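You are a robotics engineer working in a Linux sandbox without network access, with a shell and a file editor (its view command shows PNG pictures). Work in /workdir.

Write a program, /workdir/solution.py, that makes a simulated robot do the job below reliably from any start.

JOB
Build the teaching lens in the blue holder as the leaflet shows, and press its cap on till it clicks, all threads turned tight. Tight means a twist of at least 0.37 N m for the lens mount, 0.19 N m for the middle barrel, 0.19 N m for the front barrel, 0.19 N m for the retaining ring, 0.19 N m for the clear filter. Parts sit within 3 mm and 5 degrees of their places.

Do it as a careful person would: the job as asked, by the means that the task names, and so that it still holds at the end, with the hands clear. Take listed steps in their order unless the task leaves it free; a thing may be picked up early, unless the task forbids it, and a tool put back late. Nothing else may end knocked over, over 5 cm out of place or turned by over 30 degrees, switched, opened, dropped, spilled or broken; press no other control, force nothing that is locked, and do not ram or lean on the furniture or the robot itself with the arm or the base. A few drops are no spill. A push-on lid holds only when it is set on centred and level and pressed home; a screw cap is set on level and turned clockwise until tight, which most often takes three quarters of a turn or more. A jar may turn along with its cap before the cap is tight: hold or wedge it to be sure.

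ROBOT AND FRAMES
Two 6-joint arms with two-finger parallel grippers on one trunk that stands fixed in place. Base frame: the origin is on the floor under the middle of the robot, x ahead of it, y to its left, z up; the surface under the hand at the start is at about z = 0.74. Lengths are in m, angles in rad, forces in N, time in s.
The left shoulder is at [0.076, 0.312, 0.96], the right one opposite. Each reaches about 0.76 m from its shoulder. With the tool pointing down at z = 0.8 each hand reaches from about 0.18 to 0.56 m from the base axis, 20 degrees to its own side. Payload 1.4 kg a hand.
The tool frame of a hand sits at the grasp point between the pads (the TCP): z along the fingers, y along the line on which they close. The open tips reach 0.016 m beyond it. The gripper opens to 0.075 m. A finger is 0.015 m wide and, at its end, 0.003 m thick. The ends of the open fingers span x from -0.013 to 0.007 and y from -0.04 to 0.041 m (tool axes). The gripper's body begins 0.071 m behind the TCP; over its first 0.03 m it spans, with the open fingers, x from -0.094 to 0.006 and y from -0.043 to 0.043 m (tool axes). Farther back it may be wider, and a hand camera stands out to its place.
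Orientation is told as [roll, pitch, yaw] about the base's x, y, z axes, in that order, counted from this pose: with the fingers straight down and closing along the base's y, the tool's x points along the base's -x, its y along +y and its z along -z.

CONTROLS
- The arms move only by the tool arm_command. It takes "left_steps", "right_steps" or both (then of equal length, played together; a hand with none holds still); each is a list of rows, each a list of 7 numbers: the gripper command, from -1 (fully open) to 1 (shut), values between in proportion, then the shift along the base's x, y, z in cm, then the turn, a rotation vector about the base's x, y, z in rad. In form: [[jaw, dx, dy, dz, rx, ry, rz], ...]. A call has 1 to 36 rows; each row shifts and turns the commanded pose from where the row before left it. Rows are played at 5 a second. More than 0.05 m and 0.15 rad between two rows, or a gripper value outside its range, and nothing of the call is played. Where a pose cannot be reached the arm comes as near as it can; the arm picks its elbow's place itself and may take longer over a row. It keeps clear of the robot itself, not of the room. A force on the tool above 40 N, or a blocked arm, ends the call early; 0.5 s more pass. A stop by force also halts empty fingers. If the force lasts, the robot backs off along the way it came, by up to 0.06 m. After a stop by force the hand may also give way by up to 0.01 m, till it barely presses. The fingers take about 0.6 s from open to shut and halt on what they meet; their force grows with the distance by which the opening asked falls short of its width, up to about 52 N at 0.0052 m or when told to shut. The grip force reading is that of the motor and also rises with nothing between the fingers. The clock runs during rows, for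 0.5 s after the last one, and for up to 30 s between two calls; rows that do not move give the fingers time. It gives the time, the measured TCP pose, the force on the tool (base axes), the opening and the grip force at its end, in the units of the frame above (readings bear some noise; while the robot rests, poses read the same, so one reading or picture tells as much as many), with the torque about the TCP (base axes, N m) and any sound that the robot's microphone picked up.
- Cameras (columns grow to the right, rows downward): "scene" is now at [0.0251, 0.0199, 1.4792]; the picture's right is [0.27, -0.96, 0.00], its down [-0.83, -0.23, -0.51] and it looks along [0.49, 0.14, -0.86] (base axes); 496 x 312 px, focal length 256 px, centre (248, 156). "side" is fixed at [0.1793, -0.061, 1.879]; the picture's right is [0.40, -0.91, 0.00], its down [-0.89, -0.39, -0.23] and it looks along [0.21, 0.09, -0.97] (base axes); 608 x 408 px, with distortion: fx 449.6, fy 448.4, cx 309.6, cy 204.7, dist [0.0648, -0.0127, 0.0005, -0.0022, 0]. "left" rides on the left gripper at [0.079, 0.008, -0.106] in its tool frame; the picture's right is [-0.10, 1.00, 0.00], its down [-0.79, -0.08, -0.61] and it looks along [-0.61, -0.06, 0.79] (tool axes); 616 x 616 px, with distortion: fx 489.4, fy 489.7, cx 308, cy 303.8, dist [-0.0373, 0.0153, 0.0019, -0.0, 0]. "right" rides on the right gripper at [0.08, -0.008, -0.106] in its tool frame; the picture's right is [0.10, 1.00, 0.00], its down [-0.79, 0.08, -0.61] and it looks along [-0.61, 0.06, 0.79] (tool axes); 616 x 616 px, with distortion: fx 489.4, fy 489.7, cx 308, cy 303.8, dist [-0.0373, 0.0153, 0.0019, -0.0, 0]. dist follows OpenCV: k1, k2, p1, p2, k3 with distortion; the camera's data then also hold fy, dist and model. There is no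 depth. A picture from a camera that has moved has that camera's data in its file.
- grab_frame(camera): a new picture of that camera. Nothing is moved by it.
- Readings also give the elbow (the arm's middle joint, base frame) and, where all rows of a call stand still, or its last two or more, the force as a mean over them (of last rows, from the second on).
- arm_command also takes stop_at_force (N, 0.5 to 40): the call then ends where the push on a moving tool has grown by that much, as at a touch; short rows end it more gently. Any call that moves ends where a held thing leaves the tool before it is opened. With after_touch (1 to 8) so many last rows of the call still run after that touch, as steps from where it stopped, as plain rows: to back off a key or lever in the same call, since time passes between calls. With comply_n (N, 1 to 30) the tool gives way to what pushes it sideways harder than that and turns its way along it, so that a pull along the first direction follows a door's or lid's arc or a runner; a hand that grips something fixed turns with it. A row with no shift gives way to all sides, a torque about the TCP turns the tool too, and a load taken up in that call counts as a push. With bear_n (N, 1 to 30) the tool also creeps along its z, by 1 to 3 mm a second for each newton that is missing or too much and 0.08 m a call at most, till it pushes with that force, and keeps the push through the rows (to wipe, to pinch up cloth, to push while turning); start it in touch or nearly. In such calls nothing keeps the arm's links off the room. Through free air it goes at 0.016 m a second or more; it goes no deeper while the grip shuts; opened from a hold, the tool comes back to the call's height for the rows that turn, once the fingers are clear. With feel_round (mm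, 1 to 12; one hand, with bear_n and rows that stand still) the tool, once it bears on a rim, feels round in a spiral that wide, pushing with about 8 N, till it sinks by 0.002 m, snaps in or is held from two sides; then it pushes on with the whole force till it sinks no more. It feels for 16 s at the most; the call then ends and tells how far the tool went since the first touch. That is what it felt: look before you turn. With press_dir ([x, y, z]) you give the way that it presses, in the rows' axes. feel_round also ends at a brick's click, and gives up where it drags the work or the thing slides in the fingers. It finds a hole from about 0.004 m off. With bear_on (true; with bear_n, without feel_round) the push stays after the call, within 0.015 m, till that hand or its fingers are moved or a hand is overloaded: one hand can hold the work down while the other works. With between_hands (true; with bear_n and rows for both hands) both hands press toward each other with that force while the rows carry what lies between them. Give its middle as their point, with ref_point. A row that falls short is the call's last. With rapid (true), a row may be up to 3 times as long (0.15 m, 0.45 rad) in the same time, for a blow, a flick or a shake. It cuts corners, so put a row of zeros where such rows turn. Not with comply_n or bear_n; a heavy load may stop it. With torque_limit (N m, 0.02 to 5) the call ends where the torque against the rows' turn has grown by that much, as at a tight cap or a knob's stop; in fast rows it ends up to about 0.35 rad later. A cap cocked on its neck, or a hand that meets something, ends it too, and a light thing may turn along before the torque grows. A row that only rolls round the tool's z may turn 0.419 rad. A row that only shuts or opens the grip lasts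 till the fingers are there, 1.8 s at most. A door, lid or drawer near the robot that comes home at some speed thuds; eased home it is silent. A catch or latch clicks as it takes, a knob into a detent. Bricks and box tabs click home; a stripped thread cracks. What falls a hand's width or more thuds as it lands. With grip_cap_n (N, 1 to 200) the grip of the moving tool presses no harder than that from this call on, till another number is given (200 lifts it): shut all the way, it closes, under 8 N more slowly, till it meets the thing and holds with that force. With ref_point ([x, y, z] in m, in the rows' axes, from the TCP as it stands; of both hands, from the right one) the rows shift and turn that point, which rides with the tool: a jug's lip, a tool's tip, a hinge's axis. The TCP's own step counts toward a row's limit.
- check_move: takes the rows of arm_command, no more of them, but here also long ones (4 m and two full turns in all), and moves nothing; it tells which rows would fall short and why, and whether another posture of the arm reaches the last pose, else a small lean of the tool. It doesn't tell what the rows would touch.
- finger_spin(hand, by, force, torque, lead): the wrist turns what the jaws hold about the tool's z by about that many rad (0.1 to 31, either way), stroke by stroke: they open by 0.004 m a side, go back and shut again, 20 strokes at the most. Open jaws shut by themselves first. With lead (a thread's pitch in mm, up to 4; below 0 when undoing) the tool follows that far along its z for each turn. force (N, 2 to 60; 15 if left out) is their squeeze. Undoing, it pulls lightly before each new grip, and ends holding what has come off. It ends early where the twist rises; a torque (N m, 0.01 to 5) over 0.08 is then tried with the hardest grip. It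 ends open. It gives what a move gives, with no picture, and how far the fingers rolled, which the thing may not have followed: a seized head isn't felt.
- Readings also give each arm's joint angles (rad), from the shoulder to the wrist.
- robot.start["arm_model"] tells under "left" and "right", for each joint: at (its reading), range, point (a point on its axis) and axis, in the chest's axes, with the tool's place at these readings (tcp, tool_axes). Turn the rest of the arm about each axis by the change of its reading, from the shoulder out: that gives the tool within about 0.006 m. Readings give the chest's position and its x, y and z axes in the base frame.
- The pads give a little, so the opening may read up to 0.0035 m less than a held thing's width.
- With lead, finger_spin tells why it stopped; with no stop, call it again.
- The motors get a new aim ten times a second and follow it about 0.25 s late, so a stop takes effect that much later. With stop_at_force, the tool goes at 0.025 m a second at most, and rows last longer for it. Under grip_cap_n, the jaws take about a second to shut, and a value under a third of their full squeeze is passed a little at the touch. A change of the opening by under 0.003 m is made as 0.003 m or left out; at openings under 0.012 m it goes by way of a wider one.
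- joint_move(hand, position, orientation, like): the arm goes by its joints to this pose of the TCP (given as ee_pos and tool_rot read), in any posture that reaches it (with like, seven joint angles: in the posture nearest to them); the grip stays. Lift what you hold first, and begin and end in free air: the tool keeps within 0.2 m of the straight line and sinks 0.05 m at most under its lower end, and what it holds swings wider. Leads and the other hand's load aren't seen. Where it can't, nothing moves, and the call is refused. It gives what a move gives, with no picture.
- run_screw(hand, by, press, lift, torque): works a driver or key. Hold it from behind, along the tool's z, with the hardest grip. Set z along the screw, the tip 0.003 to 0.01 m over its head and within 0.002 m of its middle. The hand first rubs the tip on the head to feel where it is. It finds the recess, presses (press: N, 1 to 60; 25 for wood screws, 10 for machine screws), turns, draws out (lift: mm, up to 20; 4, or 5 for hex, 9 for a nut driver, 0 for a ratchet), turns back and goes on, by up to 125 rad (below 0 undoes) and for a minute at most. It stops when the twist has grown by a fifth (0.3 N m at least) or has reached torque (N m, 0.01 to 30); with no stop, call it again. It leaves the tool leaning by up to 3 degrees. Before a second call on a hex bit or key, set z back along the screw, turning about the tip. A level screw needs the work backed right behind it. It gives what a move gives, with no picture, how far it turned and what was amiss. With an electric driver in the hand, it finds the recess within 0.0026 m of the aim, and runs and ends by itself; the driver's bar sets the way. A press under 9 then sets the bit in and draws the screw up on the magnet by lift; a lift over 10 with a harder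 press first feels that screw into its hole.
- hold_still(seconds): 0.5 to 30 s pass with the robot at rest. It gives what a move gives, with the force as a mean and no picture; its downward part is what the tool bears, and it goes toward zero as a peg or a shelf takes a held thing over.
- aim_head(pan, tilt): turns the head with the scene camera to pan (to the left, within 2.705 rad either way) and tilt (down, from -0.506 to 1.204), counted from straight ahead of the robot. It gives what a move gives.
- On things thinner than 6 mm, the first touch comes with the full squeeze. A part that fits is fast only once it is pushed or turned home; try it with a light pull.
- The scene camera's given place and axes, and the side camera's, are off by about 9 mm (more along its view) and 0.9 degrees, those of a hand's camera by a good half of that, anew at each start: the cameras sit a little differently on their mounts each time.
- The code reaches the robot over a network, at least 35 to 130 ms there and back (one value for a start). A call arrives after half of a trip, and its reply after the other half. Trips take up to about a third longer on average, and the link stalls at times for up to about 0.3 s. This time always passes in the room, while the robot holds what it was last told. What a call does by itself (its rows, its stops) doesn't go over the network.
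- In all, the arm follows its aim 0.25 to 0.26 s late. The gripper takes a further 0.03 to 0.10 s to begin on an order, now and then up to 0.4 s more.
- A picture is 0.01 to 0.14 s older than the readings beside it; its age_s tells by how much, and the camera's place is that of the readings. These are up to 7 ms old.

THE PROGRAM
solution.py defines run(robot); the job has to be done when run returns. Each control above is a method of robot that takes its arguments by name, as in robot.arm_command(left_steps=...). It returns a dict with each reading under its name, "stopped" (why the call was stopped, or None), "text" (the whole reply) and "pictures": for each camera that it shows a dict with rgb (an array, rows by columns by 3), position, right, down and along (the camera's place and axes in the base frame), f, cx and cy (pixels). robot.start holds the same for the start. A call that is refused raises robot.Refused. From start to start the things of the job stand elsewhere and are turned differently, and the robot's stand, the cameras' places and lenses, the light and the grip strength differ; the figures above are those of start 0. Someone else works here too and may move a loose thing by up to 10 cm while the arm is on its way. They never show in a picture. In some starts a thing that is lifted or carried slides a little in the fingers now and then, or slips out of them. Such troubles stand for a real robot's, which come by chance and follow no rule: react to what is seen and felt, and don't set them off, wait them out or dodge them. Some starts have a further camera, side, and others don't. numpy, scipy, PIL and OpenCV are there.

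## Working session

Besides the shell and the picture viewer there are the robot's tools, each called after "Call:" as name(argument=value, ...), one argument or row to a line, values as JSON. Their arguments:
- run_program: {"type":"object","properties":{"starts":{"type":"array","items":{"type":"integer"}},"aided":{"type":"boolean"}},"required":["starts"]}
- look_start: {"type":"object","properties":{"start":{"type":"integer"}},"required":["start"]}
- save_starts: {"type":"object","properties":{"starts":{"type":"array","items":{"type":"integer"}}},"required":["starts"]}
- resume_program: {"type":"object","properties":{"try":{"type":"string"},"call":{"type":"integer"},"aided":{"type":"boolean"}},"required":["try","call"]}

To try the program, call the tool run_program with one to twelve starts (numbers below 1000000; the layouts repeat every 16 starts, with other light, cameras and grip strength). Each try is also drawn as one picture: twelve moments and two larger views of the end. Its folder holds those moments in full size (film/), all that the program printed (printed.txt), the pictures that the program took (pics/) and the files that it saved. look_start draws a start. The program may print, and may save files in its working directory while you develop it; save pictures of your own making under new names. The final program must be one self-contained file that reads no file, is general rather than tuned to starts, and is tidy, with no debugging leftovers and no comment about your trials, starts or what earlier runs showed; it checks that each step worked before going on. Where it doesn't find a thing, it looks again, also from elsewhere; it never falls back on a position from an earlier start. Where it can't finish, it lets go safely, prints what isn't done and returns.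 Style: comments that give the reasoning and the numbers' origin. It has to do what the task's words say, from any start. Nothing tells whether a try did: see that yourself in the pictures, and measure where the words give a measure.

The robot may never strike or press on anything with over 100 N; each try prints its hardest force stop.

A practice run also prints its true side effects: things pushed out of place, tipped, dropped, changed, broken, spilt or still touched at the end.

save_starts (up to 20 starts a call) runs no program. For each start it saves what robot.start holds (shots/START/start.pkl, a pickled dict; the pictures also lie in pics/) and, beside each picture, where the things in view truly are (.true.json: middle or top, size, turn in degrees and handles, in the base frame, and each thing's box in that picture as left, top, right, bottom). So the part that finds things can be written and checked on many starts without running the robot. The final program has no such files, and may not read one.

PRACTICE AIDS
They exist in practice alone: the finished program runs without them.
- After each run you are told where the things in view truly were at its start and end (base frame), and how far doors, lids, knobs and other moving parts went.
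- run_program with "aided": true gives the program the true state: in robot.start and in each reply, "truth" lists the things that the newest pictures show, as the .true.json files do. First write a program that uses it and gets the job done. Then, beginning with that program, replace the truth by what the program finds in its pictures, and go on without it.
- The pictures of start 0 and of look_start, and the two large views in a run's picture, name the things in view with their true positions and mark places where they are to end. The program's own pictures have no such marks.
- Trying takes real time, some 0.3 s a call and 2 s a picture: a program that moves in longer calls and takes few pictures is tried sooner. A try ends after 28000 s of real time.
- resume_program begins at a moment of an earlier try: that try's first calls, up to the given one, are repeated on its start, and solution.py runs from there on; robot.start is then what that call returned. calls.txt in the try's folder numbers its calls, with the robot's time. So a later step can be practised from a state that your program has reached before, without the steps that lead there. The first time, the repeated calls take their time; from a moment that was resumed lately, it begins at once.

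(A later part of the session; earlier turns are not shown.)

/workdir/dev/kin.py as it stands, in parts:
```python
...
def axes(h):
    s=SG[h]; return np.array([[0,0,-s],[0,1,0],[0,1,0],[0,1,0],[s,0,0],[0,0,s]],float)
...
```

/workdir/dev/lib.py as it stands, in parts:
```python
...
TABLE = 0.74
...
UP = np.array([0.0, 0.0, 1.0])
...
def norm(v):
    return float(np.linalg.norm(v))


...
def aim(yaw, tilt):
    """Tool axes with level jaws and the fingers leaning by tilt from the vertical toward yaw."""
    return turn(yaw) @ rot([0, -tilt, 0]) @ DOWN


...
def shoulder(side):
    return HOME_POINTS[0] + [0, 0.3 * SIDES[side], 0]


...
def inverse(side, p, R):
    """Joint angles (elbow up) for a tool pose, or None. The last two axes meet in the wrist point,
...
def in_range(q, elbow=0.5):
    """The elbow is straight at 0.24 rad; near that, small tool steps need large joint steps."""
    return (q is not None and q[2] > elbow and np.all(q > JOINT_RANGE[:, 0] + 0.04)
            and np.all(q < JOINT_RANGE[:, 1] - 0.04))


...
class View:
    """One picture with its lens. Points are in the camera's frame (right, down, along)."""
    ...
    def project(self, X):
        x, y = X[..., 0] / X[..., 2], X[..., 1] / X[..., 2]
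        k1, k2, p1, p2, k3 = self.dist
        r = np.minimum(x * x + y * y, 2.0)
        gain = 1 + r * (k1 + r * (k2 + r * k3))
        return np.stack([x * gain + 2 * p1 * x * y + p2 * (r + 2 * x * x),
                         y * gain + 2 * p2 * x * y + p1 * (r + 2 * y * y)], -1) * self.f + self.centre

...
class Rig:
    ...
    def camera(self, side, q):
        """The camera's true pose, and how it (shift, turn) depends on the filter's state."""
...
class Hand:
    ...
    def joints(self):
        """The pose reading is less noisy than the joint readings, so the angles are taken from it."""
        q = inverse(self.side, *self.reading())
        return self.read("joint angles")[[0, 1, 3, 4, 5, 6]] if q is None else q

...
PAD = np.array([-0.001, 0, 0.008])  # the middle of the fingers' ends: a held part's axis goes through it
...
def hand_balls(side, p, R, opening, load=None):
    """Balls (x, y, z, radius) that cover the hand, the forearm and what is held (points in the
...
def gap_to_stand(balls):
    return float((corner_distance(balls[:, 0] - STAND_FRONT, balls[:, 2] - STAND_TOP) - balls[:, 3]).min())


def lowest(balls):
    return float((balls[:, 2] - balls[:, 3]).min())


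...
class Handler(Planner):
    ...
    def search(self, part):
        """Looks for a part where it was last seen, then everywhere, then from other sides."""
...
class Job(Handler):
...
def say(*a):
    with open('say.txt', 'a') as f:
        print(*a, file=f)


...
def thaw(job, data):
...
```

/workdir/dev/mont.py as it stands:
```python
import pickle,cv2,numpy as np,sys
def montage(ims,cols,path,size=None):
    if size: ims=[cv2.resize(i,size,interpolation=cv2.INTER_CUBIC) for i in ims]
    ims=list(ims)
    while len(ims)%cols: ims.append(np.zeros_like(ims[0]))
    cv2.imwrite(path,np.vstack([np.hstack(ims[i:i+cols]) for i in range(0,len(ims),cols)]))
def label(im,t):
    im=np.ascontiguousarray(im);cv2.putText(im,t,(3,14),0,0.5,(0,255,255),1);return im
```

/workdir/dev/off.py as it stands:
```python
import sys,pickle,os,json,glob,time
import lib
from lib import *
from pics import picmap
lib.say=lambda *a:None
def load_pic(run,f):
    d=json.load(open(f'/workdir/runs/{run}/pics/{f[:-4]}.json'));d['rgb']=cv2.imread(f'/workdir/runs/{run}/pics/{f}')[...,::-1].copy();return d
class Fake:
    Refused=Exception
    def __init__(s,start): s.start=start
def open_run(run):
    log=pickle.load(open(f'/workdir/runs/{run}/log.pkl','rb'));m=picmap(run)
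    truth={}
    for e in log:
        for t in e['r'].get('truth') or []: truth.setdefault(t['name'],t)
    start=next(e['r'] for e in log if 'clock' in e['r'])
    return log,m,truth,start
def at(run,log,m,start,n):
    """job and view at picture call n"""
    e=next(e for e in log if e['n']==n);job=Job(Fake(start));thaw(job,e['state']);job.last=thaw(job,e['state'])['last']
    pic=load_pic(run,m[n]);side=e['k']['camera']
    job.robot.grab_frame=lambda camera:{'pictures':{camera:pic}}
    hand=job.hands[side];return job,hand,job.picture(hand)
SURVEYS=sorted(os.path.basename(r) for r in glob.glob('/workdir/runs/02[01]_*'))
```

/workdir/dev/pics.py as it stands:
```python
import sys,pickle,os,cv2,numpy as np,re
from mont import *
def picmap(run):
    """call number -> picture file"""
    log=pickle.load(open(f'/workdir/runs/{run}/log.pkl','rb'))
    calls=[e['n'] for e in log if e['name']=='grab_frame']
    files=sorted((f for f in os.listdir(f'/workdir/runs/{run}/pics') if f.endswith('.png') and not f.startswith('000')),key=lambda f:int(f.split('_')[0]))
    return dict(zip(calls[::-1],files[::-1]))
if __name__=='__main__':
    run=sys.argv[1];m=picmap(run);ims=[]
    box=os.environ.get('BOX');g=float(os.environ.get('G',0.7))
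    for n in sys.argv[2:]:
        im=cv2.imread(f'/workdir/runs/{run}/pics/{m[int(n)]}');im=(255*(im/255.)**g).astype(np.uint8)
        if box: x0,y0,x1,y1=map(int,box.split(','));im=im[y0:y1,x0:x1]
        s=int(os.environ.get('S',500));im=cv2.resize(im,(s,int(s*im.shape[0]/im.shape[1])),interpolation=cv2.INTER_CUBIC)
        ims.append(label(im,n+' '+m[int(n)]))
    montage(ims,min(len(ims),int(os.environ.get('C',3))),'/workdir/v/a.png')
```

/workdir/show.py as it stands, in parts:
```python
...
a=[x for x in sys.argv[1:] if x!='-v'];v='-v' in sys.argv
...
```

Call:
run_program(
  starts=[128,129,130,131,134,136,137,138,141,143,121,125],
  aided=true,
)

```text
start 128: the program ran to its end; ended at 1373 s after 966 calls; force stops 0; side effects: none; picture: runs/033_start128/film.png
truly, at the start (base frame, m): small lens cell middle [0.593, 0.159, 0.752], turned -177.0 degrees; aperture ring middle [0.406, 0.411, 0.749], turned 56.0 degrees; iris unit middle [0.396, 0.232, 0.749], turned 161.0 degrees; flat lens cell middle [0.372, -0.147, 0.747], turned 145.0 degrees; focus ring middle [0.472, 0.61, 0.752], turned 13.0 degrees; large lens cell middle [0.34, 0.553, 0.75], turned -80.0 degrees; lens mount middle [0.544, 0.27, 0.757], turned -127.0 degrees; middle barrel middle [0.403, 0.022, 0.76], turned -147.0 degrees; front barrel middle [0.548, -0.007, 0.762], turned -44.0 degrees; retaining ring middle [0.651, -0.258, 0.751], turned 144.0 degrees; clear filter middle [0.439, 0.149, 0.745], turned -97.0 degrees; front cap middle [0.604, 0.097, 0.746], turned -175.0 degrees
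truly, at the end (base frame, m): small lens cell middle [0.52, 0.14, 0.79], turned 179.0 degrees; aperture ring middle [0.52, 0.14, 0.777], turned 18.0 degrees; iris unit middle [0.52, 0.14, 0.825], turned 153.0 degrees; flat lens cell middle [0.521, 0.14, 0.839], turned -179.0 degrees; focus ring middle [0.52, 0.14, 0.807], turned -43.0 degrees; lens mount middle [0.52, 0.14, 0.775], turned -169.0 degrees; middle barrel middle [0.52, 0.14, 0.806], turned -93.0 degrees; front barrel middle [0.52, 0.14, 0.842], turned 4.0 degrees; retaining ring middle [0.52, 0.14, 0.869], turned -127.0 degrees; clear filter middle [0.52, 0.14, 0.883], turned -60.0 degrees; front cap middle [0.52, 0.14, 0.892], turned -155.0 degrees

start 129: the program ran to its end; ended at 1304 s after 908 calls; force stops 0; side effects: none; picture: runs/033_start129/film.png
truly, at the start (base frame, m): small lens cell middle [0.472, 0.135, 0.752], turned 0.0 degrees; aperture ring middle [0.577, 0.374, 0.749], turned -129.0 degrees; iris unit middle [0.523, 0.64, 0.749], turned -114.0 degrees; flat lens cell middle [0.53, 0.001, 0.747], turned -21.0 degrees; focus ring middle [0.435, 0.229, 0.752], turned -163.0 degrees; large lens cell middle [0.348, 0.413, 0.75], turned 167.0 degrees; lens mount middle [0.374, 0.332, 0.757], turned -164.0 degrees; middle barrel middle [0.511, -0.191, 0.76], turned -57.0 degrees; front barrel middle [0.595, 0.112, 0.762], turned -64.0 degrees; retaining ring middle [0.605, 0.022, 0.751], turned 77.0 degrees; clear filter middle [0.603, 0.22, 0.745], turned 174.0 degrees; front cap middle [0.439, -0.032, 0.746], turned 69.0 degrees
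truly, at the end (base frame, m): small lens cell middle [0.52, 0.24, 0.79], turned 14.0 degrees; aperture ring middle [0.52, 0.24, 0.777], turned -145.0 degrees; iris unit middle [0.52, 0.24, 0.825], turned -157.0 degrees; flat lens cell middle [0.521, 0.24, 0.839], turned 3.0 degrees; focus ring middle [0.52, 0.24, 0.807], turned -159.0 degrees; large lens cell middle [0.52, 0.24, 0.862], turned 138.0 degrees; lens mount middle [0.52, 0.24, 0.775], turned 156.0 degrees; middle barrel middle [0.52, 0.24, 0.806], turned 49.0 degrees; front barrel middle [0.52, 0.24, 0.842], turned -17.0 degrees; retaining ring middle [0.52, 0.24, 0.869], turned 129.0 degrees; clear filter middle [0.52, 0.24, 0.883], turned -150.0 degrees; front cap middle [0.52, 0.24, 0.892], turned 103.0 degrees

start 130: the program ran to its end; ended at 1351 s after 926 calls; force stops 0; side effects: none; picture: runs/033_start130/film.png
truly, at the start (base frame, m): small lens cell middle [0.68, -0.006, 0.752], turned 23.0 degrees; aperture ring middle [0.634, 0.603, 0.749], turned -168.0 degrees; iris unit middle [0.454, 0.518, 0.749], turned -20.0 degrees; flat lens cell middle [0.54, 0.01, 0.747], turned -168.0 degrees; focus ring middle [0.591, 0.122, 0.752], turned 14.0 degrees; large lens cell middle [0.483, 0.685, 0.75], turned 161.0 degrees; lens mount middle [0.441, 0.116, 0.757], turned 90.0 degrees; middle barrel middle [0.37, -0.093, 0.76], turned 75.0 degrees; front barrel middle [0.498, 0.391, 0.762], turned 56.0 degrees; retaining ring middle [0.389, -0.233, 0.751], turned 149.0 degrees; clear filter middle [0.304, 0.229, 0.745], turned -165.0 degrees; front cap middle [0.419, 0.279, 0.746], turned 90.0 degrees
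truly, at the end (base frame, m): small lens cell middle [0.52, 0.24, 0.79], turned 42.0 degrees; aperture ring middle [0.521, 0.24, 0.777], turned 157.0 degrees; iris unit middle [0.52, 0.24, 0.825], turned -58.0 degrees; flat lens cell middle [0.52, 0.24, 0.839], turned -144.0 degrees; focus ring middle [0.52, 0.24, 0.807], turned 25.0 degrees; large lens cell middle [0.52, 0.24, 0.862], turned 109.0 degrees; lens mount middle [0.52, 0.24, 0.775], turned 86.0 degrees; middle barrel middle [0.52, 0.24, 0.806], turned 155.0 degrees; front barrel middle [0.52, 0.24, 0.842], turned 74.0 degrees; retaining ring middle [0.52, 0.24, 0.869], turned -80.0 degrees; clear filter middle [0.52, 0.24, 0.883], turned -78.0 degrees; front cap middle [0.52, 0.24, 0.892], turned 95.0 degrees
Trouble: stopped in row 4 (left hand): the held thing left the tool; the commanded pose is now the measured one

start 131: the program ran to its end; ended at 1511 s after 1009 calls; force stops 0; side effects: none; picture: runs/033_start131/film.png
truly, at the start (base frame, m): small lens cell middle [0.427, 0.06, 0.752], turned 142.0 degrees; aperture ring middle [0.407, 0.268, 0.749], turned 152.0 degrees; iris unit middle [0.52, 0.162, 0.749], turned -81.0 degrees; flat lens cell middle [0.535, -0.335, 0.747], turned 130.0 degrees; focus ring middle [0.37, 0.184, 0.752], turned -86.0 degrees; large lens cell middle [0.611, 0.214, 0.75], turned -18.0 degrees; lens mount middle [0.55, 0.343, 0.757], turned 5.0 degrees; middle barrel middle [0.393, -0.074, 0.76], turned 13.0 degrees; front barrel middle [0.472, -0.474, 0.762], turned -93.0 degrees; retaining ring middle [0.354, -0.175, 0.751], turned -93.0 degrees; clear filter middle [0.606, -0.014, 0.745], turned 178.0 degrees; front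 cap middle [0.599, -0.223, 0.746], turned 54.0 degrees
truly, at the end (base frame, m): small lens cell middle [0.52, 0.04, 0.79], turned 146.0 degrees; aperture ring middle [0.52, 0.04, 0.777], turned 128.0 degrees; iris unit middle [0.52, 0.04, 0.825], turned -94.0 degrees; flat lens cell middle [0.52, 0.04, 0.839], turned -167.0 degrees; focus ring middle [0.52, 0.04, 0.807], turned -95.0 degrees; large lens cell middle [0.52, 0.04, 0.862], turned -39.0 degrees; lens mount middle [0.52, 0.04, 0.775], turned -57.0 degrees; middle barrel middle [0.52, 0.04, 0.806], turned 66.0 degrees; front barrel middle [0.52, 0.04, 0.842], turned 24.0 degrees; retaining ring middle [0.52, 0.04, 0.869], turned -29.0 degrees; clear filter middle [0.52, 0.04, 0.883], turned -149.0 degrees; front cap middle [0.52, 0.04, 0.892], turned 99.0 degrees

start 134: the program ran to its end; ended at 1416 s after 974 calls; force stops 0; side effects: none; picture: runs/033_start134/film.png
truly, at the start (base frame, m): small lens cell middle [0.633, 0.154, 0.752], turned -40.0 degrees; aperture ring middle [0.405, 0.52, 0.749], turned -57.0 degrees; iris unit middle [0.612, 0.601, 0.749], turned -148.0 degrees; flat lens cell middle [0.519, 0.027, 0.747], turned -65.0 degrees; focus ring middle [0.54, 0.375, 0.752], turned 57.0 degrees; large lens cell middle [0.363, 0.317, 0.75], turned 178.0 degrees; lens mount middle [0.399, 0.424, 0.757], turned 106.0 degrees; middle barrel middle [0.496, -0.22, 0.76], turned 62.0 degrees; front barrel middle [0.59, 0.067, 0.762], turned 88.0 degrees; retaining ring middle [0.651, -0.148, 0.751], turned -102.0 degrees; clear filter middle [0.446, 0.212, 0.745], turned -5.0 degrees; front cap middle [0.629, 0.24, 0.746], turned 69.0 degrees
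truly, at the end (base frame, m): small lens cell middle [0.52, 0.24, 0.79], turned -34.0 degrees; aperture ring middle [0.52, 0.24, 0.777], turned -95.0 degrees; iris unit middle [0.52, 0.24, 0.825], turned 178.0 degrees; flat lens cell middle [0.521, 0.24, 0.839], turned -43.0 degrees; focus ring middle [0.52, 0.24, 0.807], turned 41.0 degrees; large lens cell middle [0.52, 0.24, 0.862], turned 167.0 degrees; lens mount middle [0.52, 0.24, 0.775], turned 46.0 degrees; middle barrel middle [0.52, 0.24, 0.806], turned 168.0 degrees; front barrel middle [0.52, 0.24, 0.842], turned 139.0 degrees; retaining ring middle [0.52, 0.24, 0.869], turned -10.0 degrees; clear filter middle [0.52, 0.24, 0.883], turned 17.0 degrees; front cap middle [0.52, 0.24, 0.892], turned 103.0 degrees

start 136: the program ran to its end; ended at 1099 s after 717 calls; force stops 0; side effects: none; picture: runs/033_start136/film.png
truly, at the start (base frame, m): small lens cell middle [0.429, 0.316, 0.752], turned 82.0 degrees; aperture ring middle [0.426, 0.231, 0.749], turned -42.0 degrees; iris unit middle [0.701, 0.401, 0.749], turned -140.0 degrees; flat lens cell middle [0.415, -0.133, 0.747], turned -121.0 degrees; focus ring middle [0.514, 0.354, 0.752], turned -141.0 degrees; large lens cell middle [0.571, 0.496, 0.75], turned -96.0 degrees; lens mount middle [0.569, 0.001, 0.757], turned -164.0 degrees; middle barrel middle [0.651, -0.132, 0.76], turned -71.0 degrees; front barrel middle [0.356, -0.059, 0.762], turned -4.0 degrees; retaining ring middle [0.656, -0.256, 0.751], turned 72.0 degrees; clear filter middle [0.617, 0.273, 0.745], turned -73.0 degrees; front cap middle [0.355, 0.117, 0.746], turned -165.0 degrees
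truly, at the end (base frame, m): small lens cell middle [0.52, 0.14, 0.79], turned 60.0 degrees; aperture ring middle [0.52, 0.14, 0.777], turned -52.0 degrees; iris unit middle [0.52, 0.141, 0.825], turned -166.0 degrees; flat lens cell middle [0.421, -0.104, 0.747], turned 60.0 degrees; focus ring middle [0.514, 0.354, 0.752], turned -141.0 degrees; large lens cell middle [0.571, 0.496, 0.75], turned -96.0 degrees; lens mount middle [0.52, 0.14, 0.775], turned 180.0 degrees; middle barrel middle [0.52, 0.14, 0.806], turned 10.0 degrees; front barrel middle [0.356, -0.059, 0.762], turned -4.0 degrees; retaining ring middle [0.656, -0.256, 0.751], turned 72.0 degrees; clear filter middle [0.617, 0.273, 0.745], turned -73.0 degrees; front cap middle [0.355, 0.117, 0.746], turned -165.0 degrees
Trouble: stopped in row 8 (left hand): the held thing left the tool; the commanded pose is now the measured one
<run_path>.DeadEnd: the flat lens cell was not found

start 137: the program ran to its end; ended at 1501 s after 1027 calls; force stops 0; side effects: none; picture: runs/033_start137/film.png
truly, at the start (base frame, m): small lens cell middle [0.523, 0.266, 0.752], turned -169.0 degrees; aperture ring middle [0.371, 0.28, 0.749], turned -152.0 degrees; iris unit middle [0.41, 0.57, 0.749], turned 45.0 degrees; flat lens cell middle [0.49, -0.336, 0.747], turned 4.0 degrees; focus ring middle [0.401, 0.098, 0.752], turned -161.0 degrees; large lens cell middle [0.36, 0.391, 0.75], turned 98.0 degrees; lens mount middle [0.474, 0.413, 0.757], turned 68.0 degrees; middle barrel middle [0.398, -0.251, 0.76], turned -126.0 degrees; front barrel middle [0.571, -0.148, 0.762], turned 89.0 degrees; retaining ring middle [0.754, -0.134, 0.751], turned -25.0 degrees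; clear filter middle [0.632, 0.478, 0.745], turned 125.0 degrees; front cap middle [0.565, 0.038, 0.746], turned 22.0 degrees
truly, at the end (base frame, m): small lens cell middle [0.52, 0.14, 0.79], turned 176.0 degrees; aperture ring middle [0.52, 0.14, 0.777], turned -168.0 degrees; iris unit middle [0.52, 0.14, 0.825], turned -12.0 degrees; flat lens cell middle [0.521, 0.14, 0.839], turned 106.0 degrees; focus ring middle [0.52, 0.14, 0.807], turned -150.0 degrees; large lens cell middle [0.52, 0.14, 0.862], turned 62.0 degrees; lens mount middle [0.52, 0.14, 0.775], turned 7.0 degrees; middle barrel middle [0.52, 0.14, 0.806], turned -3.0 degrees; front barrel middle [0.52, 0.14, 0.842], turned 170.0 degrees; retaining ring middle [0.52, 0.14, 0.869], turned 55.0 degrees; clear filter middle [0.52, 0.14, 0.883], turned 124.0 degrees; front cap middle [0.52, 0.14, 0.892], turned 29.0 degrees

start 138: the program ran to its end; ended at 1570 s after 1038 calls; force stops 0; side effects: none; picture: runs/033_start138/film.png
truly, at the start (base frame, m): small lens cell middle [0.685, -0.221, 0.752], turned 111.0 degrees; aperture ring middle [0.404, 0.575, 0.749], turned -70.0 degrees; iris unit middle [0.498, 0.401, 0.749], turned 107.0 degrees; flat lens cell middle [0.286, -0.182, 0.747], turned 126.0 degrees; focus ring middle [0.57, 0.273, 0.752], turned -25.0 degrees; large lens cell middle [0.402, 0.129, 0.75], turned 142.0 degrees; lens mount middle [0.603, 0.576, 0.757], turned -146.0 degrees; middle barrel middle [0.598, -0.083, 0.76], turned 86.0 degrees; front barrel middle [0.426, 0.004, 0.762], turned -179.0 degrees; retaining ring middle [0.56, -0.215, 0.751], turned 128.0 degrees; clear filter middle [0.638, 0.441, 0.745], turned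 163.0 degrees; front cap middle [0.538, 0.031, 0.746], turned -166.0 degrees
truly, at the end (base frame, m): small lens cell middle [0.52, 0.14, 0.79], turned 172.0 degrees; aperture ring middle [0.52, 0.14, 0.777], turned -127.0 degrees; iris unit middle [0.52, 0.14, 0.825], turned 75.0 degrees; flat lens cell middle [0.52, 0.14, 0.839], turned 172.0 degrees; focus ring middle [0.52, 0.14, 0.807], turned -41.0 degrees; large lens cell middle [0.52, 0.14, 0.862], turned 149.0 degrees; lens mount middle [0.52, 0.14, 0.775], turned 143.0 degrees; middle barrel middle [0.52, 0.14, 0.806], turned 177.0 degrees; front barrel middle [0.52, 0.14, 0.842], turned -125.0 degrees; retaining ring middle [0.52, 0.14, 0.869], turned -143.0 degrees; clear filter middle [0.52, 0.14, 0.883], turned 165.0 degrees; front cap middle [0.52, 0.14, 0.892], turned -147.0 degrees

start 141: the program ran to its end; ended at 1420 s after 977 calls; force stops 0; side effects: none; picture: runs/033_start141/film.png
truly, at the start (base frame, m): small lens cell middle [0.473, 0.035, 0.752], turned -136.0 degrees; aperture ring middle [0.44, 0.179, 0.749], turned -70.0 degrees; iris unit middle [0.302, 0.28, 0.749], turned 143.0 degrees; flat lens cell middle [0.472, -0.27, 0.747], turned 57.0 degrees; focus ring middle [0.617, 0.248, 0.752], turned 66.0 degrees; large lens cell middle [0.569, 0.339, 0.75], turned 128.0 degrees; lens mount middle [0.46, 0.332, 0.757], turned 19.0 degrees; middle barrel middle [0.446, -0.147, 0.76], turned -59.0 degrees; front barrel middle [0.503, -0.051, 0.762], turned 65.0 degrees; retaining ring middle [0.541, -0.173, 0.751], turned -12.0 degrees; clear filter middle [0.647, 0.501, 0.745], turned -98.0 degrees; front cap middle [0.269, 0.127, 0.746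], turned -141.0 degrees
truly, at the end (base frame, m): small lens cell middle [0.52, 0.24, 0.79], turned -112.0 degrees; aperture ring middle [0.52, 0.24, 0.777], turned -61.0 degrees; iris unit middle [0.52, 0.24, 0.825], turned -178.0 degrees; flat lens cell middle [0.52, 0.24, 0.839], turned 134.0 degrees; focus ring middle [0.52, 0.24, 0.807], turned 65.0 degrees; large lens cell middle [0.52, 0.24, 0.862], turned 116.0 degrees; lens mount middle [0.52, 0.24, 0.775], turned -20.0 degrees; middle barrel middle [0.52, 0.24, 0.806], turned 17.0 degrees; front barrel middle [0.52, 0.24, 0.842], turned 130.0 degrees; retaining ring middle [0.52, 0.24, 0.869], turned 84.0 degrees; clear filter middle [0.52, 0.24, 0.883], turned -90.0 degrees; front cap middle [0.52, 0.24, 0.892], turned -84.0 degrees
Trouble: stopped in row 4 (left hand): the held thing left the tool; the commanded pose is now the measured one

start 143: the program ran to its end; ended at 1767 s after 1208 calls; force stops 0; side effects: none; picture: runs/033_start143/film.png
truly, at the start (base frame, m): small lens cell middle [0.29, -0.281, 0.752], turned -86.0 degrees; aperture ring middle [0.337, 0.344, 0.749], turned -162.0 degrees; iris unit middle [0.635, 0.101, 0.749], turned -60.0 degrees; flat lens cell middle [0.532, -0.226, 0.747], turned -139.0 degrees; focus ring middle [0.393, 0.097, 0.752], turned 96.0 degrees; large lens cell middle [0.402, 0.244, 0.75], turned -37.0 degrees; lens mount middle [0.59, 0.416, 0.757], turned -112.0 degrees; middle barrel middle [0.431, -0.456, 0.76], turned -156.0 degrees; front barrel middle [0.467, -0.012, 0.762], turned -88.0 degrees; retaining ring middle [0.424, -0.228, 0.751], turned 41.0 degrees; clear filter middle [0.454, -0.112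, 0.745], turned 146.0 degrees; front cap middle [0.647, 0.009, 0.746], turned -74.0 degrees
truly, at the end (base frame, m): small lens cell middle [0.52, 0.04, 0.79], turned -54.0 degrees; aperture ring middle [0.52, 0.04, 0.777], turned 142.0 degrees; iris unit middle [0.52, 0.04, 0.825], turned -71.0 degrees; flat lens cell middle [0.52, 0.039, 0.839], turned -90.0 degrees; focus ring middle [0.52, 0.04, 0.807], turned 97.0 degrees; large lens cell middle [0.52, 0.04, 0.862], turned -57.0 degrees; lens mount middle [0.52, 0.04, 0.775], turned 179.0 degrees; middle barrel middle [0.52, 0.04, 0.806], turned -8.0 degrees; front barrel middle [0.52, 0.04, 0.842], turned -115.0 degrees; retaining ring middle [0.52, 0.04, 0.869], turned 150.0 degrees; clear filter middle [0.52, 0.04, 0.883], turned -163.0 degrees; front cap middle [0.52, 0.04, 0.892], turned -32.0 degrees
Trouble: stopped in row 18 (right hand): the held thing left the tool; the commanded pose is now the measured one
Trouble: the front cap is not in the fingers

start 121: the program ran to its end; ended at 1563 s after 1055 calls; force stops 0; side effects: none; picture: runs/033_start121/film.png
truly, at the start (base frame, m): small lens cell middle [0.523, 0.267, 0.752], turned -169.0 degrees; aperture ring middle [0.371, 0.281, 0.749], turned -152.0 degrees; iris unit middle [0.41, 0.57, 0.749], turned 45.0 degrees; flat lens cell middle [0.49, -0.336, 0.747], turned 4.0 degrees; focus ring middle [0.4, 0.098, 0.752], turned -161.0 degrees; large lens cell middle [0.36, 0.391, 0.75], turned 98.0 degrees; lens mount middle [0.474, 0.413, 0.757], turned 68.0 degrees; middle barrel middle [0.398, -0.251, 0.76], turned -126.0 degrees; front barrel middle [0.571, -0.148, 0.762], turned 89.0 degrees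; retaining ring middle [0.754, -0.134, 0.751], turned -25.0 degrees; clear filter middle [0.631, 0.478, 0.745], turned 125.0 degrees; front cap middle [0.565, 0.039, 0.746], turned 22.0 degrees
truly, at the end (base frame, m): small lens cell middle [0.52, 0.14, 0.79], turned 175.0 degrees; aperture ring middle [0.52, 0.14, 0.777], turned -167.0 degrees; iris unit middle [0.52, 0.14, 0.825], turned -13.0 degrees; flat lens cell middle [0.52, 0.14, 0.839], turned 106.0 degrees; focus ring middle [0.52, 0.14, 0.807], turned -149.0 degrees; large lens cell middle [0.52, 0.14, 0.862], turned 61.0 degrees; lens mount middle [0.52, 0.14, 0.775], turned 7.0 degrees; middle barrel middle [0.52, 0.14, 0.806], turned 1.0 degrees; front barrel middle [0.52, 0.14, 0.842], turned 176.0 degrees; retaining ring middle [0.52, 0.14, 0.869], turned 55.0 degrees; clear filter middle [0.52, 0.14, 0.883], turned 123.0 degrees; front cap middle [0.52, 0.14, 0.892], turned 30.0 degrees
Trouble: stopped in row 4 (right hand): the held thing left the tool; the commanded pose is now the measured one

start 125: the program ran to its end; ended at 1606 s after 1106 calls; force stops 0; side effects: none; picture: runs/033_start125/film.png
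truly, at the start (base frame, m): small lens cell middle [0.473, 0.035, 0.752], turned -136.0 degrees; aperture ring middle [0.44, 0.179, 0.749], turned -70.0 degrees; iris unit middle [0.303, 0.279, 0.749], turned 143.0 degrees; flat lens cell middle [0.472, -0.27, 0.747], turned 57.0 degrees; focus ring middle [0.617, 0.248, 0.752], turned 66.0 degrees; large lens cell middle [0.569, 0.339, 0.75], turned 128.0 degrees; lens mount middle [0.461, 0.331, 0.757], turned 19.0 degrees; middle barrel middle [0.446, -0.147, 0.76], turned -59.0 degrees; front barrel middle [0.503, -0.051, 0.762], turned 65.0 degrees; retaining ring middle [0.541, -0.174, 0.751], turned -12.0 degrees; clear filter middle [0.648, 0.501, 0.745], turned -98.0 degrees; front cap middle [0.269, 0.127, 0.746], turned -141.0 degrees
truly, at the end (base frame, m): small lens cell middle [0.52, 0.24, 0.79], turned -113.0 degrees; aperture ring middle [0.521, 0.24, 0.777], turned -65.0 degrees; iris unit middle [0.52, 0.24, 0.825], turned -177.0 degrees; flat lens cell middle [0.52, 0.24, 0.839], turned 134.0 degrees; focus ring middle [0.52, 0.24, 0.807], turned 65.0 degrees; large lens cell middle [0.52, 0.24, 0.862], turned 124.0 degrees; lens mount middle [0.52, 0.24, 0.775], turned -20.0 degrees; middle barrel middle [0.52, 0.24, 0.806], turned 16.0 degrees; front barrel middle [0.52, 0.24, 0.842], turned 129.0 degrees; retaining ring middle [0.52, 0.24, 0.869], turned 82.0 degrees; clear filter middle [0.52, 0.24, 0.883], turned -89.0 degrees; front cap middle [0.52, 0.24, 0.892], turned -85.0 degrees
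Trouble: stopped in row 4 (left hand): the held thing left the tool; the commanded pose is now the measured one
Trouble: stopped in row 4 (left hand): the held thing left the tool; the commanded pose is now the measured one
Trouble: stopped in row 4 (left hand): the held thing left the tool; the commanded pose is now the measured one
```

```bash
cd /workdir; W=170 ./show.py 033_start136 430 | cut -c1-420 | head -8; W=170 ./show.py 033_start143 | cut -c1-400 | tail -9; cd dev; cat > drops.py <<'E'
import pickle,glob,os,sys,re,numpy as np
for r in sorted(glob.glob('/workdir/runs/%s_*'%sys.argv[1])):
    log=pickle.load(open(r+'/log.pkl','rb'));n=0
    for l in open(r+'/say.txt'):
        if l[0]=='#': n=int(re.match(r'#(\d+)',l)[1]);last=l
        q=re.match(r"TROUBLE (.*left the tool|.*not in the fingers).*\[\('(.*?)', array\(\[(.*?)\]",l)
        if q:
            f=np.array([float(x) for x in q[3].split(',')])
            t=next((t for e in log if e['n']>n+2 for t in e['r'].get('truth') or [] if t['name']==q[2]),None)
            print(os.path.basename(r),n,q[2],'height %.0f'%((f[2]-0.74)*1e3),re.search(r'rows \d+|$',last)[0],t and ('went %.0f tilt %s'%(1e3*np.linalg.norm(np.array(t['centre'][:2])-f[:2]),t['tilt']),t['foot_top_z']))
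E
python3 drops.py "03[23]"
```

```text
033_start136  |459:load iris unit (0.80,1,[1.8,0.1,2.5],[0.1,-0.5,-0.0]) |481:iri 75.8
#497 l 16 p [0.4652 0.0025 0.8576] yaw -0.53 F [0.2,0.2,0.1] Tz 0.0 op 0.0326 0.0 stopped in row 8 (left hand): the held thing left the tool 
TROUBLE stopped in row 8 (left hand): the held thing left the tool [(flat ,array([0.4686,0.0013,0.8373]))] |500:load flat  (0.18,4,[-15.5,0.4,-2.0],[3.2,3.3,-1.4])
search flat  [0.4686 0.0013 0.74 ] False |512:NEW flat  0.50 [ 0.415 -0.099 0.745]  |516:MISS flat  (0.39 1.00,[0.9,-4.0,4.6]) |519:MISS flat  (0.33 1.00,[-2.3,-3.1,0.6]) |535:MISS clear filter (0.39 1.00,[-1.5,-2.1,-2.4]) |535:NEW clear filter 0.42 [0.618 0.27 0.738] was 0.72 [clear filter] |544:MISS clear filter (0.34 1.00,[3.0,-1.6,2.8]) |544:NEW clear filter 0.44 [0.613 0.275 0.74 ]  [clear filter] |558:NEW flat 
ERROR search:1412 < take_stock:1421 < make_room:1515 < fit:1745 < add:1768 < build:1787 DeadEnd(the flat  was not found)
TIME wall 1347 cpu 147 {arm_command: 786,aim_head: 1,grab_frame: 209,hold_still: 136}
search retaining ring [ 0.4163 -0.2322 0.74 ] 0.7098930418524398
search small  [0. 0. 0.74] False |198:NEW small  0.87 [ 0.282 -0.282 0.739]  |246:len 18.0 |323:sma 37.9 |367:ape 27.9 |541:mid 45.8 |607:iri 76.2 |687:fla 91.5 |737:foc 55.5(0.67 0.2 1.5) |848:fro 80.1 |883:lar 112.0 |1021:ret 118.2 |1124:cle 137.4
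#1142 r 24 p [ 0.4549 -0.0776 0.8201] yaw 0.67 F [2.6,0.0,-1.4] Tz 0.03 op 0.0545 0.0 stopped in row 18 (right hand): the held thing left the tool 
TROUBLE stopped in row 18 (right hand): the held thing left the tool [(front cap,array([ 0.4583,-0.0747,0.799 ]))] |1147:load front cap (0.39,4,[4.5,7.9,-11.8],[0.1,7.6,-0.1]) |1150:load front cap (0.32,4,[-9.1,14.7,-2.3],[-0.4,5.9,0.5])
TROUBLE the front cap is not in the fingers [(front cap,array([ 0.3977,-0.0204,0.7943]))] |1155:load front cap (0.29,4,[6.8,-7.9,-6.0],[0.4,1.5,-0.5])
search front cap [ 0.3977 -0.0204 0.74 ] False |1160:NEW front cap 0.79 [ 0.492 -0.077 0.738]  |1163:NEW front cap 0.78 [ 0.492 -0.078 0.739] 
#1202 l 3 p [0.5105 0.038 0.9018] yaw -0.52 F [0.49,-0.35,10.82] Tz 0.01 op 0.0554 48.2 {heard: snap} |1207:fro 145.2
DONE
TIME wall 2497 cpu 177 {arm_command: 1820,aim_head: 1,grab_frame: 249,hold_still: 167}
032_start121 392 iris unit height 53 rows 4 ('went 23 tilt 0', [0.74, 0.758])
032_start121 576 front barrel height 55 rows 4 ('went 10 tilt 0', [0.74, 0.784])
032_start121 740 large lens cell height 89 rows 17 ('went 55 tilt 0', [0.74, 0.76])
032_start122 349 middle barrel height 56 rows 4 ('went 7 tilt 0', [0.74, 0.78])
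032_start122 843 retaining ring height 90 rows 14 ('went 25 tilt 0', [0.74, 0.762])
032_start125 226 aperture ring height 55 rows 4 ('went 15 tilt 0', [0.74, 0.757])
032_start125 295 middle barrel height 50 rows 4 ('went 15 tilt 0', [0.74, 0.78])
032_start125 599 front barrel height 57 rows 4 ('went 26 tilt 0', [0.74, 0.784])
033_start121 604 front barrel height 54 rows 4 ('went 27 tilt 0', [0.74, 0.784])
033_start125 220 aperture ring height 55 rows 4 ('went 16 tilt 0', [0.74, 0.758])
033_start125 682 large lens cell height 56 rows 4 ('went 23 tilt 0', [0.74, 0.76])
033_start125 785 retaining ring height 55 rows 4 ('went 18 tilt 0', [0.74, 0.762])
033_start130 102 lens mount height 54 rows 4 ('went 13 tilt 0', [0.74, 0.774])
033_start136 497 flat lens cell height 97 rows 16 ('went 116 tilt 180', [0.74, 0.755])
033_start141 848 clear filter height 52 rows 4 ('went 10 tilt 0', [0.74, 0.751])
033_start143 1142 front cap height 59 rows 24 ('went 39 tilt 0', [0.74, 0.752])
033_start143 1150 front cap height 54  ('went 112 tilt 0', [0.74, 0.752])
```

```bash
cd /workdir/dev; cat > crop.py <<'E'
# crop.py RUN "part" calls... : enlarged crops about the part's true place
from off import *
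from mont import *
run,name=sys.argv[1:3];log,m,truth,start=open_run(run);ims=[]
for n in map(int,sys.argv[3:]):
    e=next(e for e in log if e['n']==n);job=Job(Fake(start));job.last=thaw(job,e['state'])['last'];hand=job.hands[e['k']['camera']]
    t=next(t for x in log if x['n']>=n for t in x['r'].get('truth') or [] if t['name']==name)
    view=View(load_pic(run,m[n]));eye,axes,_=job.rig.camera(hand.side,hand.joints());X=axes.T@(np.array(t['centre'])-eye);px=view.project(X);h=int(0.042*490/X[2])
    im=cv2.getRectSubPix(view.rgb[...,::-1].copy(),(2*h,2*h),tuple(map(float,px)));im=(255*(im/255.)**float(os.environ.get('G',0.7))).astype(np.uint8)
    S=int(os.environ.get('S',300));ims.append(label(cv2.resize(im,(S,S),interpolation=cv2.INTER_CUBIC),str(n)))
montage(ims,min(len(ims),int(os.environ.get('C',4))),'/workdir/v/a.png')
E
W=60 ../show.py 033_start136 482 497 -v | cut -c1-100 | grep -v " l " ; python3 crop.py 033_start136 "flat lens cell" 484 512 516 519
```

```text
033_start136 
#484
#488
#496 |load flat  (0.72,1,[-1.3,1.1,-0.8],[-0.0,0.3,0.0])
TROUBLE stopped in row 8 (left hand): the held thing left th
```

View /workdir/v/a.png

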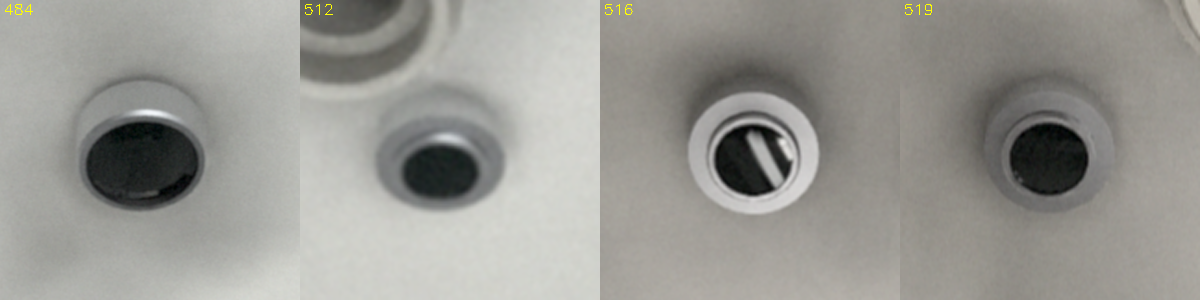

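```bash
cd /workdir/dev; cat > t55.py <<'E'
from off import *
T=np.arange(-0.9,1.15,0.1)
print('tilts',T.round(1))
for sw in (0,0.6,1.2,1.57):
  print('swing',sw)
  for d in np.arange(0.2,0.62,0.04):
    o=''
    for t in T:
        R=aim(sw,t);P=shoulder('left')*[1,1,0]+[d,0,TABLE+0.025];p=P-R@PAD
        ok=in_range(inverse('left',p,R),0.45) and in_range(inverse('left',p+UP*0.04,R),0.45)
        b=hand_balls('left',p,R,0.07)
        o+='.' if not ok else 't' if lowest(b)<TABLE+0.001 else 's' if gap_to_stand(b)<0.005 else 'O'
    print('  %.2f'%d,o)
E
python3 t55.py
```

```text
tilts [-0.9 -0.8 -0.7 -0.6 -0.5 -0.4 -0.3 -0.2 -0.1 -0.   0.1  0.2  0.3  0.4  0.5  0.6  0.7  0.8  0.9  1.   1.1]
swing 0
  0.20 tOOOOOOOOOsssss......
  0.24 .OOOOOOOOOOssssss....
  0.28 ...OOOOOOOOOOOOsss...
  0.32 ....OOOOOOOOOOOOOOOO.
  0.36 .....OOOOOOOOOOOOOOOt
  0.40 .......OOOOOOOOOOOOOt
  0.44 ........OOOOOOOOOOOOt
  0.48 .........OOOOOOOOOOOt
  0.52 ...........OOOOOOOOOt
  0.56 .............OOOOOOOt
  0.60 ..............OOOOOOt
swing 0.6
  0.20 tOOOOOOOOOssssss.....
  0.24 .OOOOOOOOOOOsssssss..
  0.28 ..OOOOOOOOOOOOOOOOOOt
  0.32 ...OOOOOOOOOOOOOOOOOt
  0.36 ....OOOOOOOOOOOOOOOOt
  0.40 ......OOOOOOOOOOOOOOt
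  0.44 .......OOOOOOOOOOOOOt
  0.48 .........OOOOOOOOOOOt
  0.52 ...........OOOOOOOOOt
  0.56 .............OOOOOOOt
  0.60 ...............OOOOOt
swing 1.2
  0.20 tOOOOOOOOOOOOOOOsss..
  0.24 tOOOOOOOOOOOOOOOOOOO.
  0.28 tOOOOOOOOOOOOOOOOOOOt
  0.32 tOOOOOOOOOOOOOOOOOOOt
  0.36 .OOOOOOOOOOOOOOOOOOOt
  0.40 ..OOOOOOOOOOOOOOOOOOt
  0.44 ....OOOOOOOOOOOOOOOOt
  0.48 .......OOOOOOOOOOOOOt
  0.52 ...........OOOOOOOOOt
  0.56 ................OOOOt
  0.60 .....................
swing 1.57
  0.20 tOOOOOOOOOOOOOOO.....
  0.24 tOOOOOOOOOOOOOOOO....
  0.28 tOOOOOOOOOOOOOOOO....
  0.32 tOOOOOOOOOOOOOOOOO...
  0.36 tOOOOOOOOOOOOOOOOO...
  0.40 tOOOOOOOOOOOOOOOOOO..
  0.44 tOOOOOOOOOOOOOOOOOO..
  0.48 .OOOOOOOOOOOOOOOOOO..
  0.52 ........OOOOOO.......
  0.56 .....................
  0.60 .....................
```

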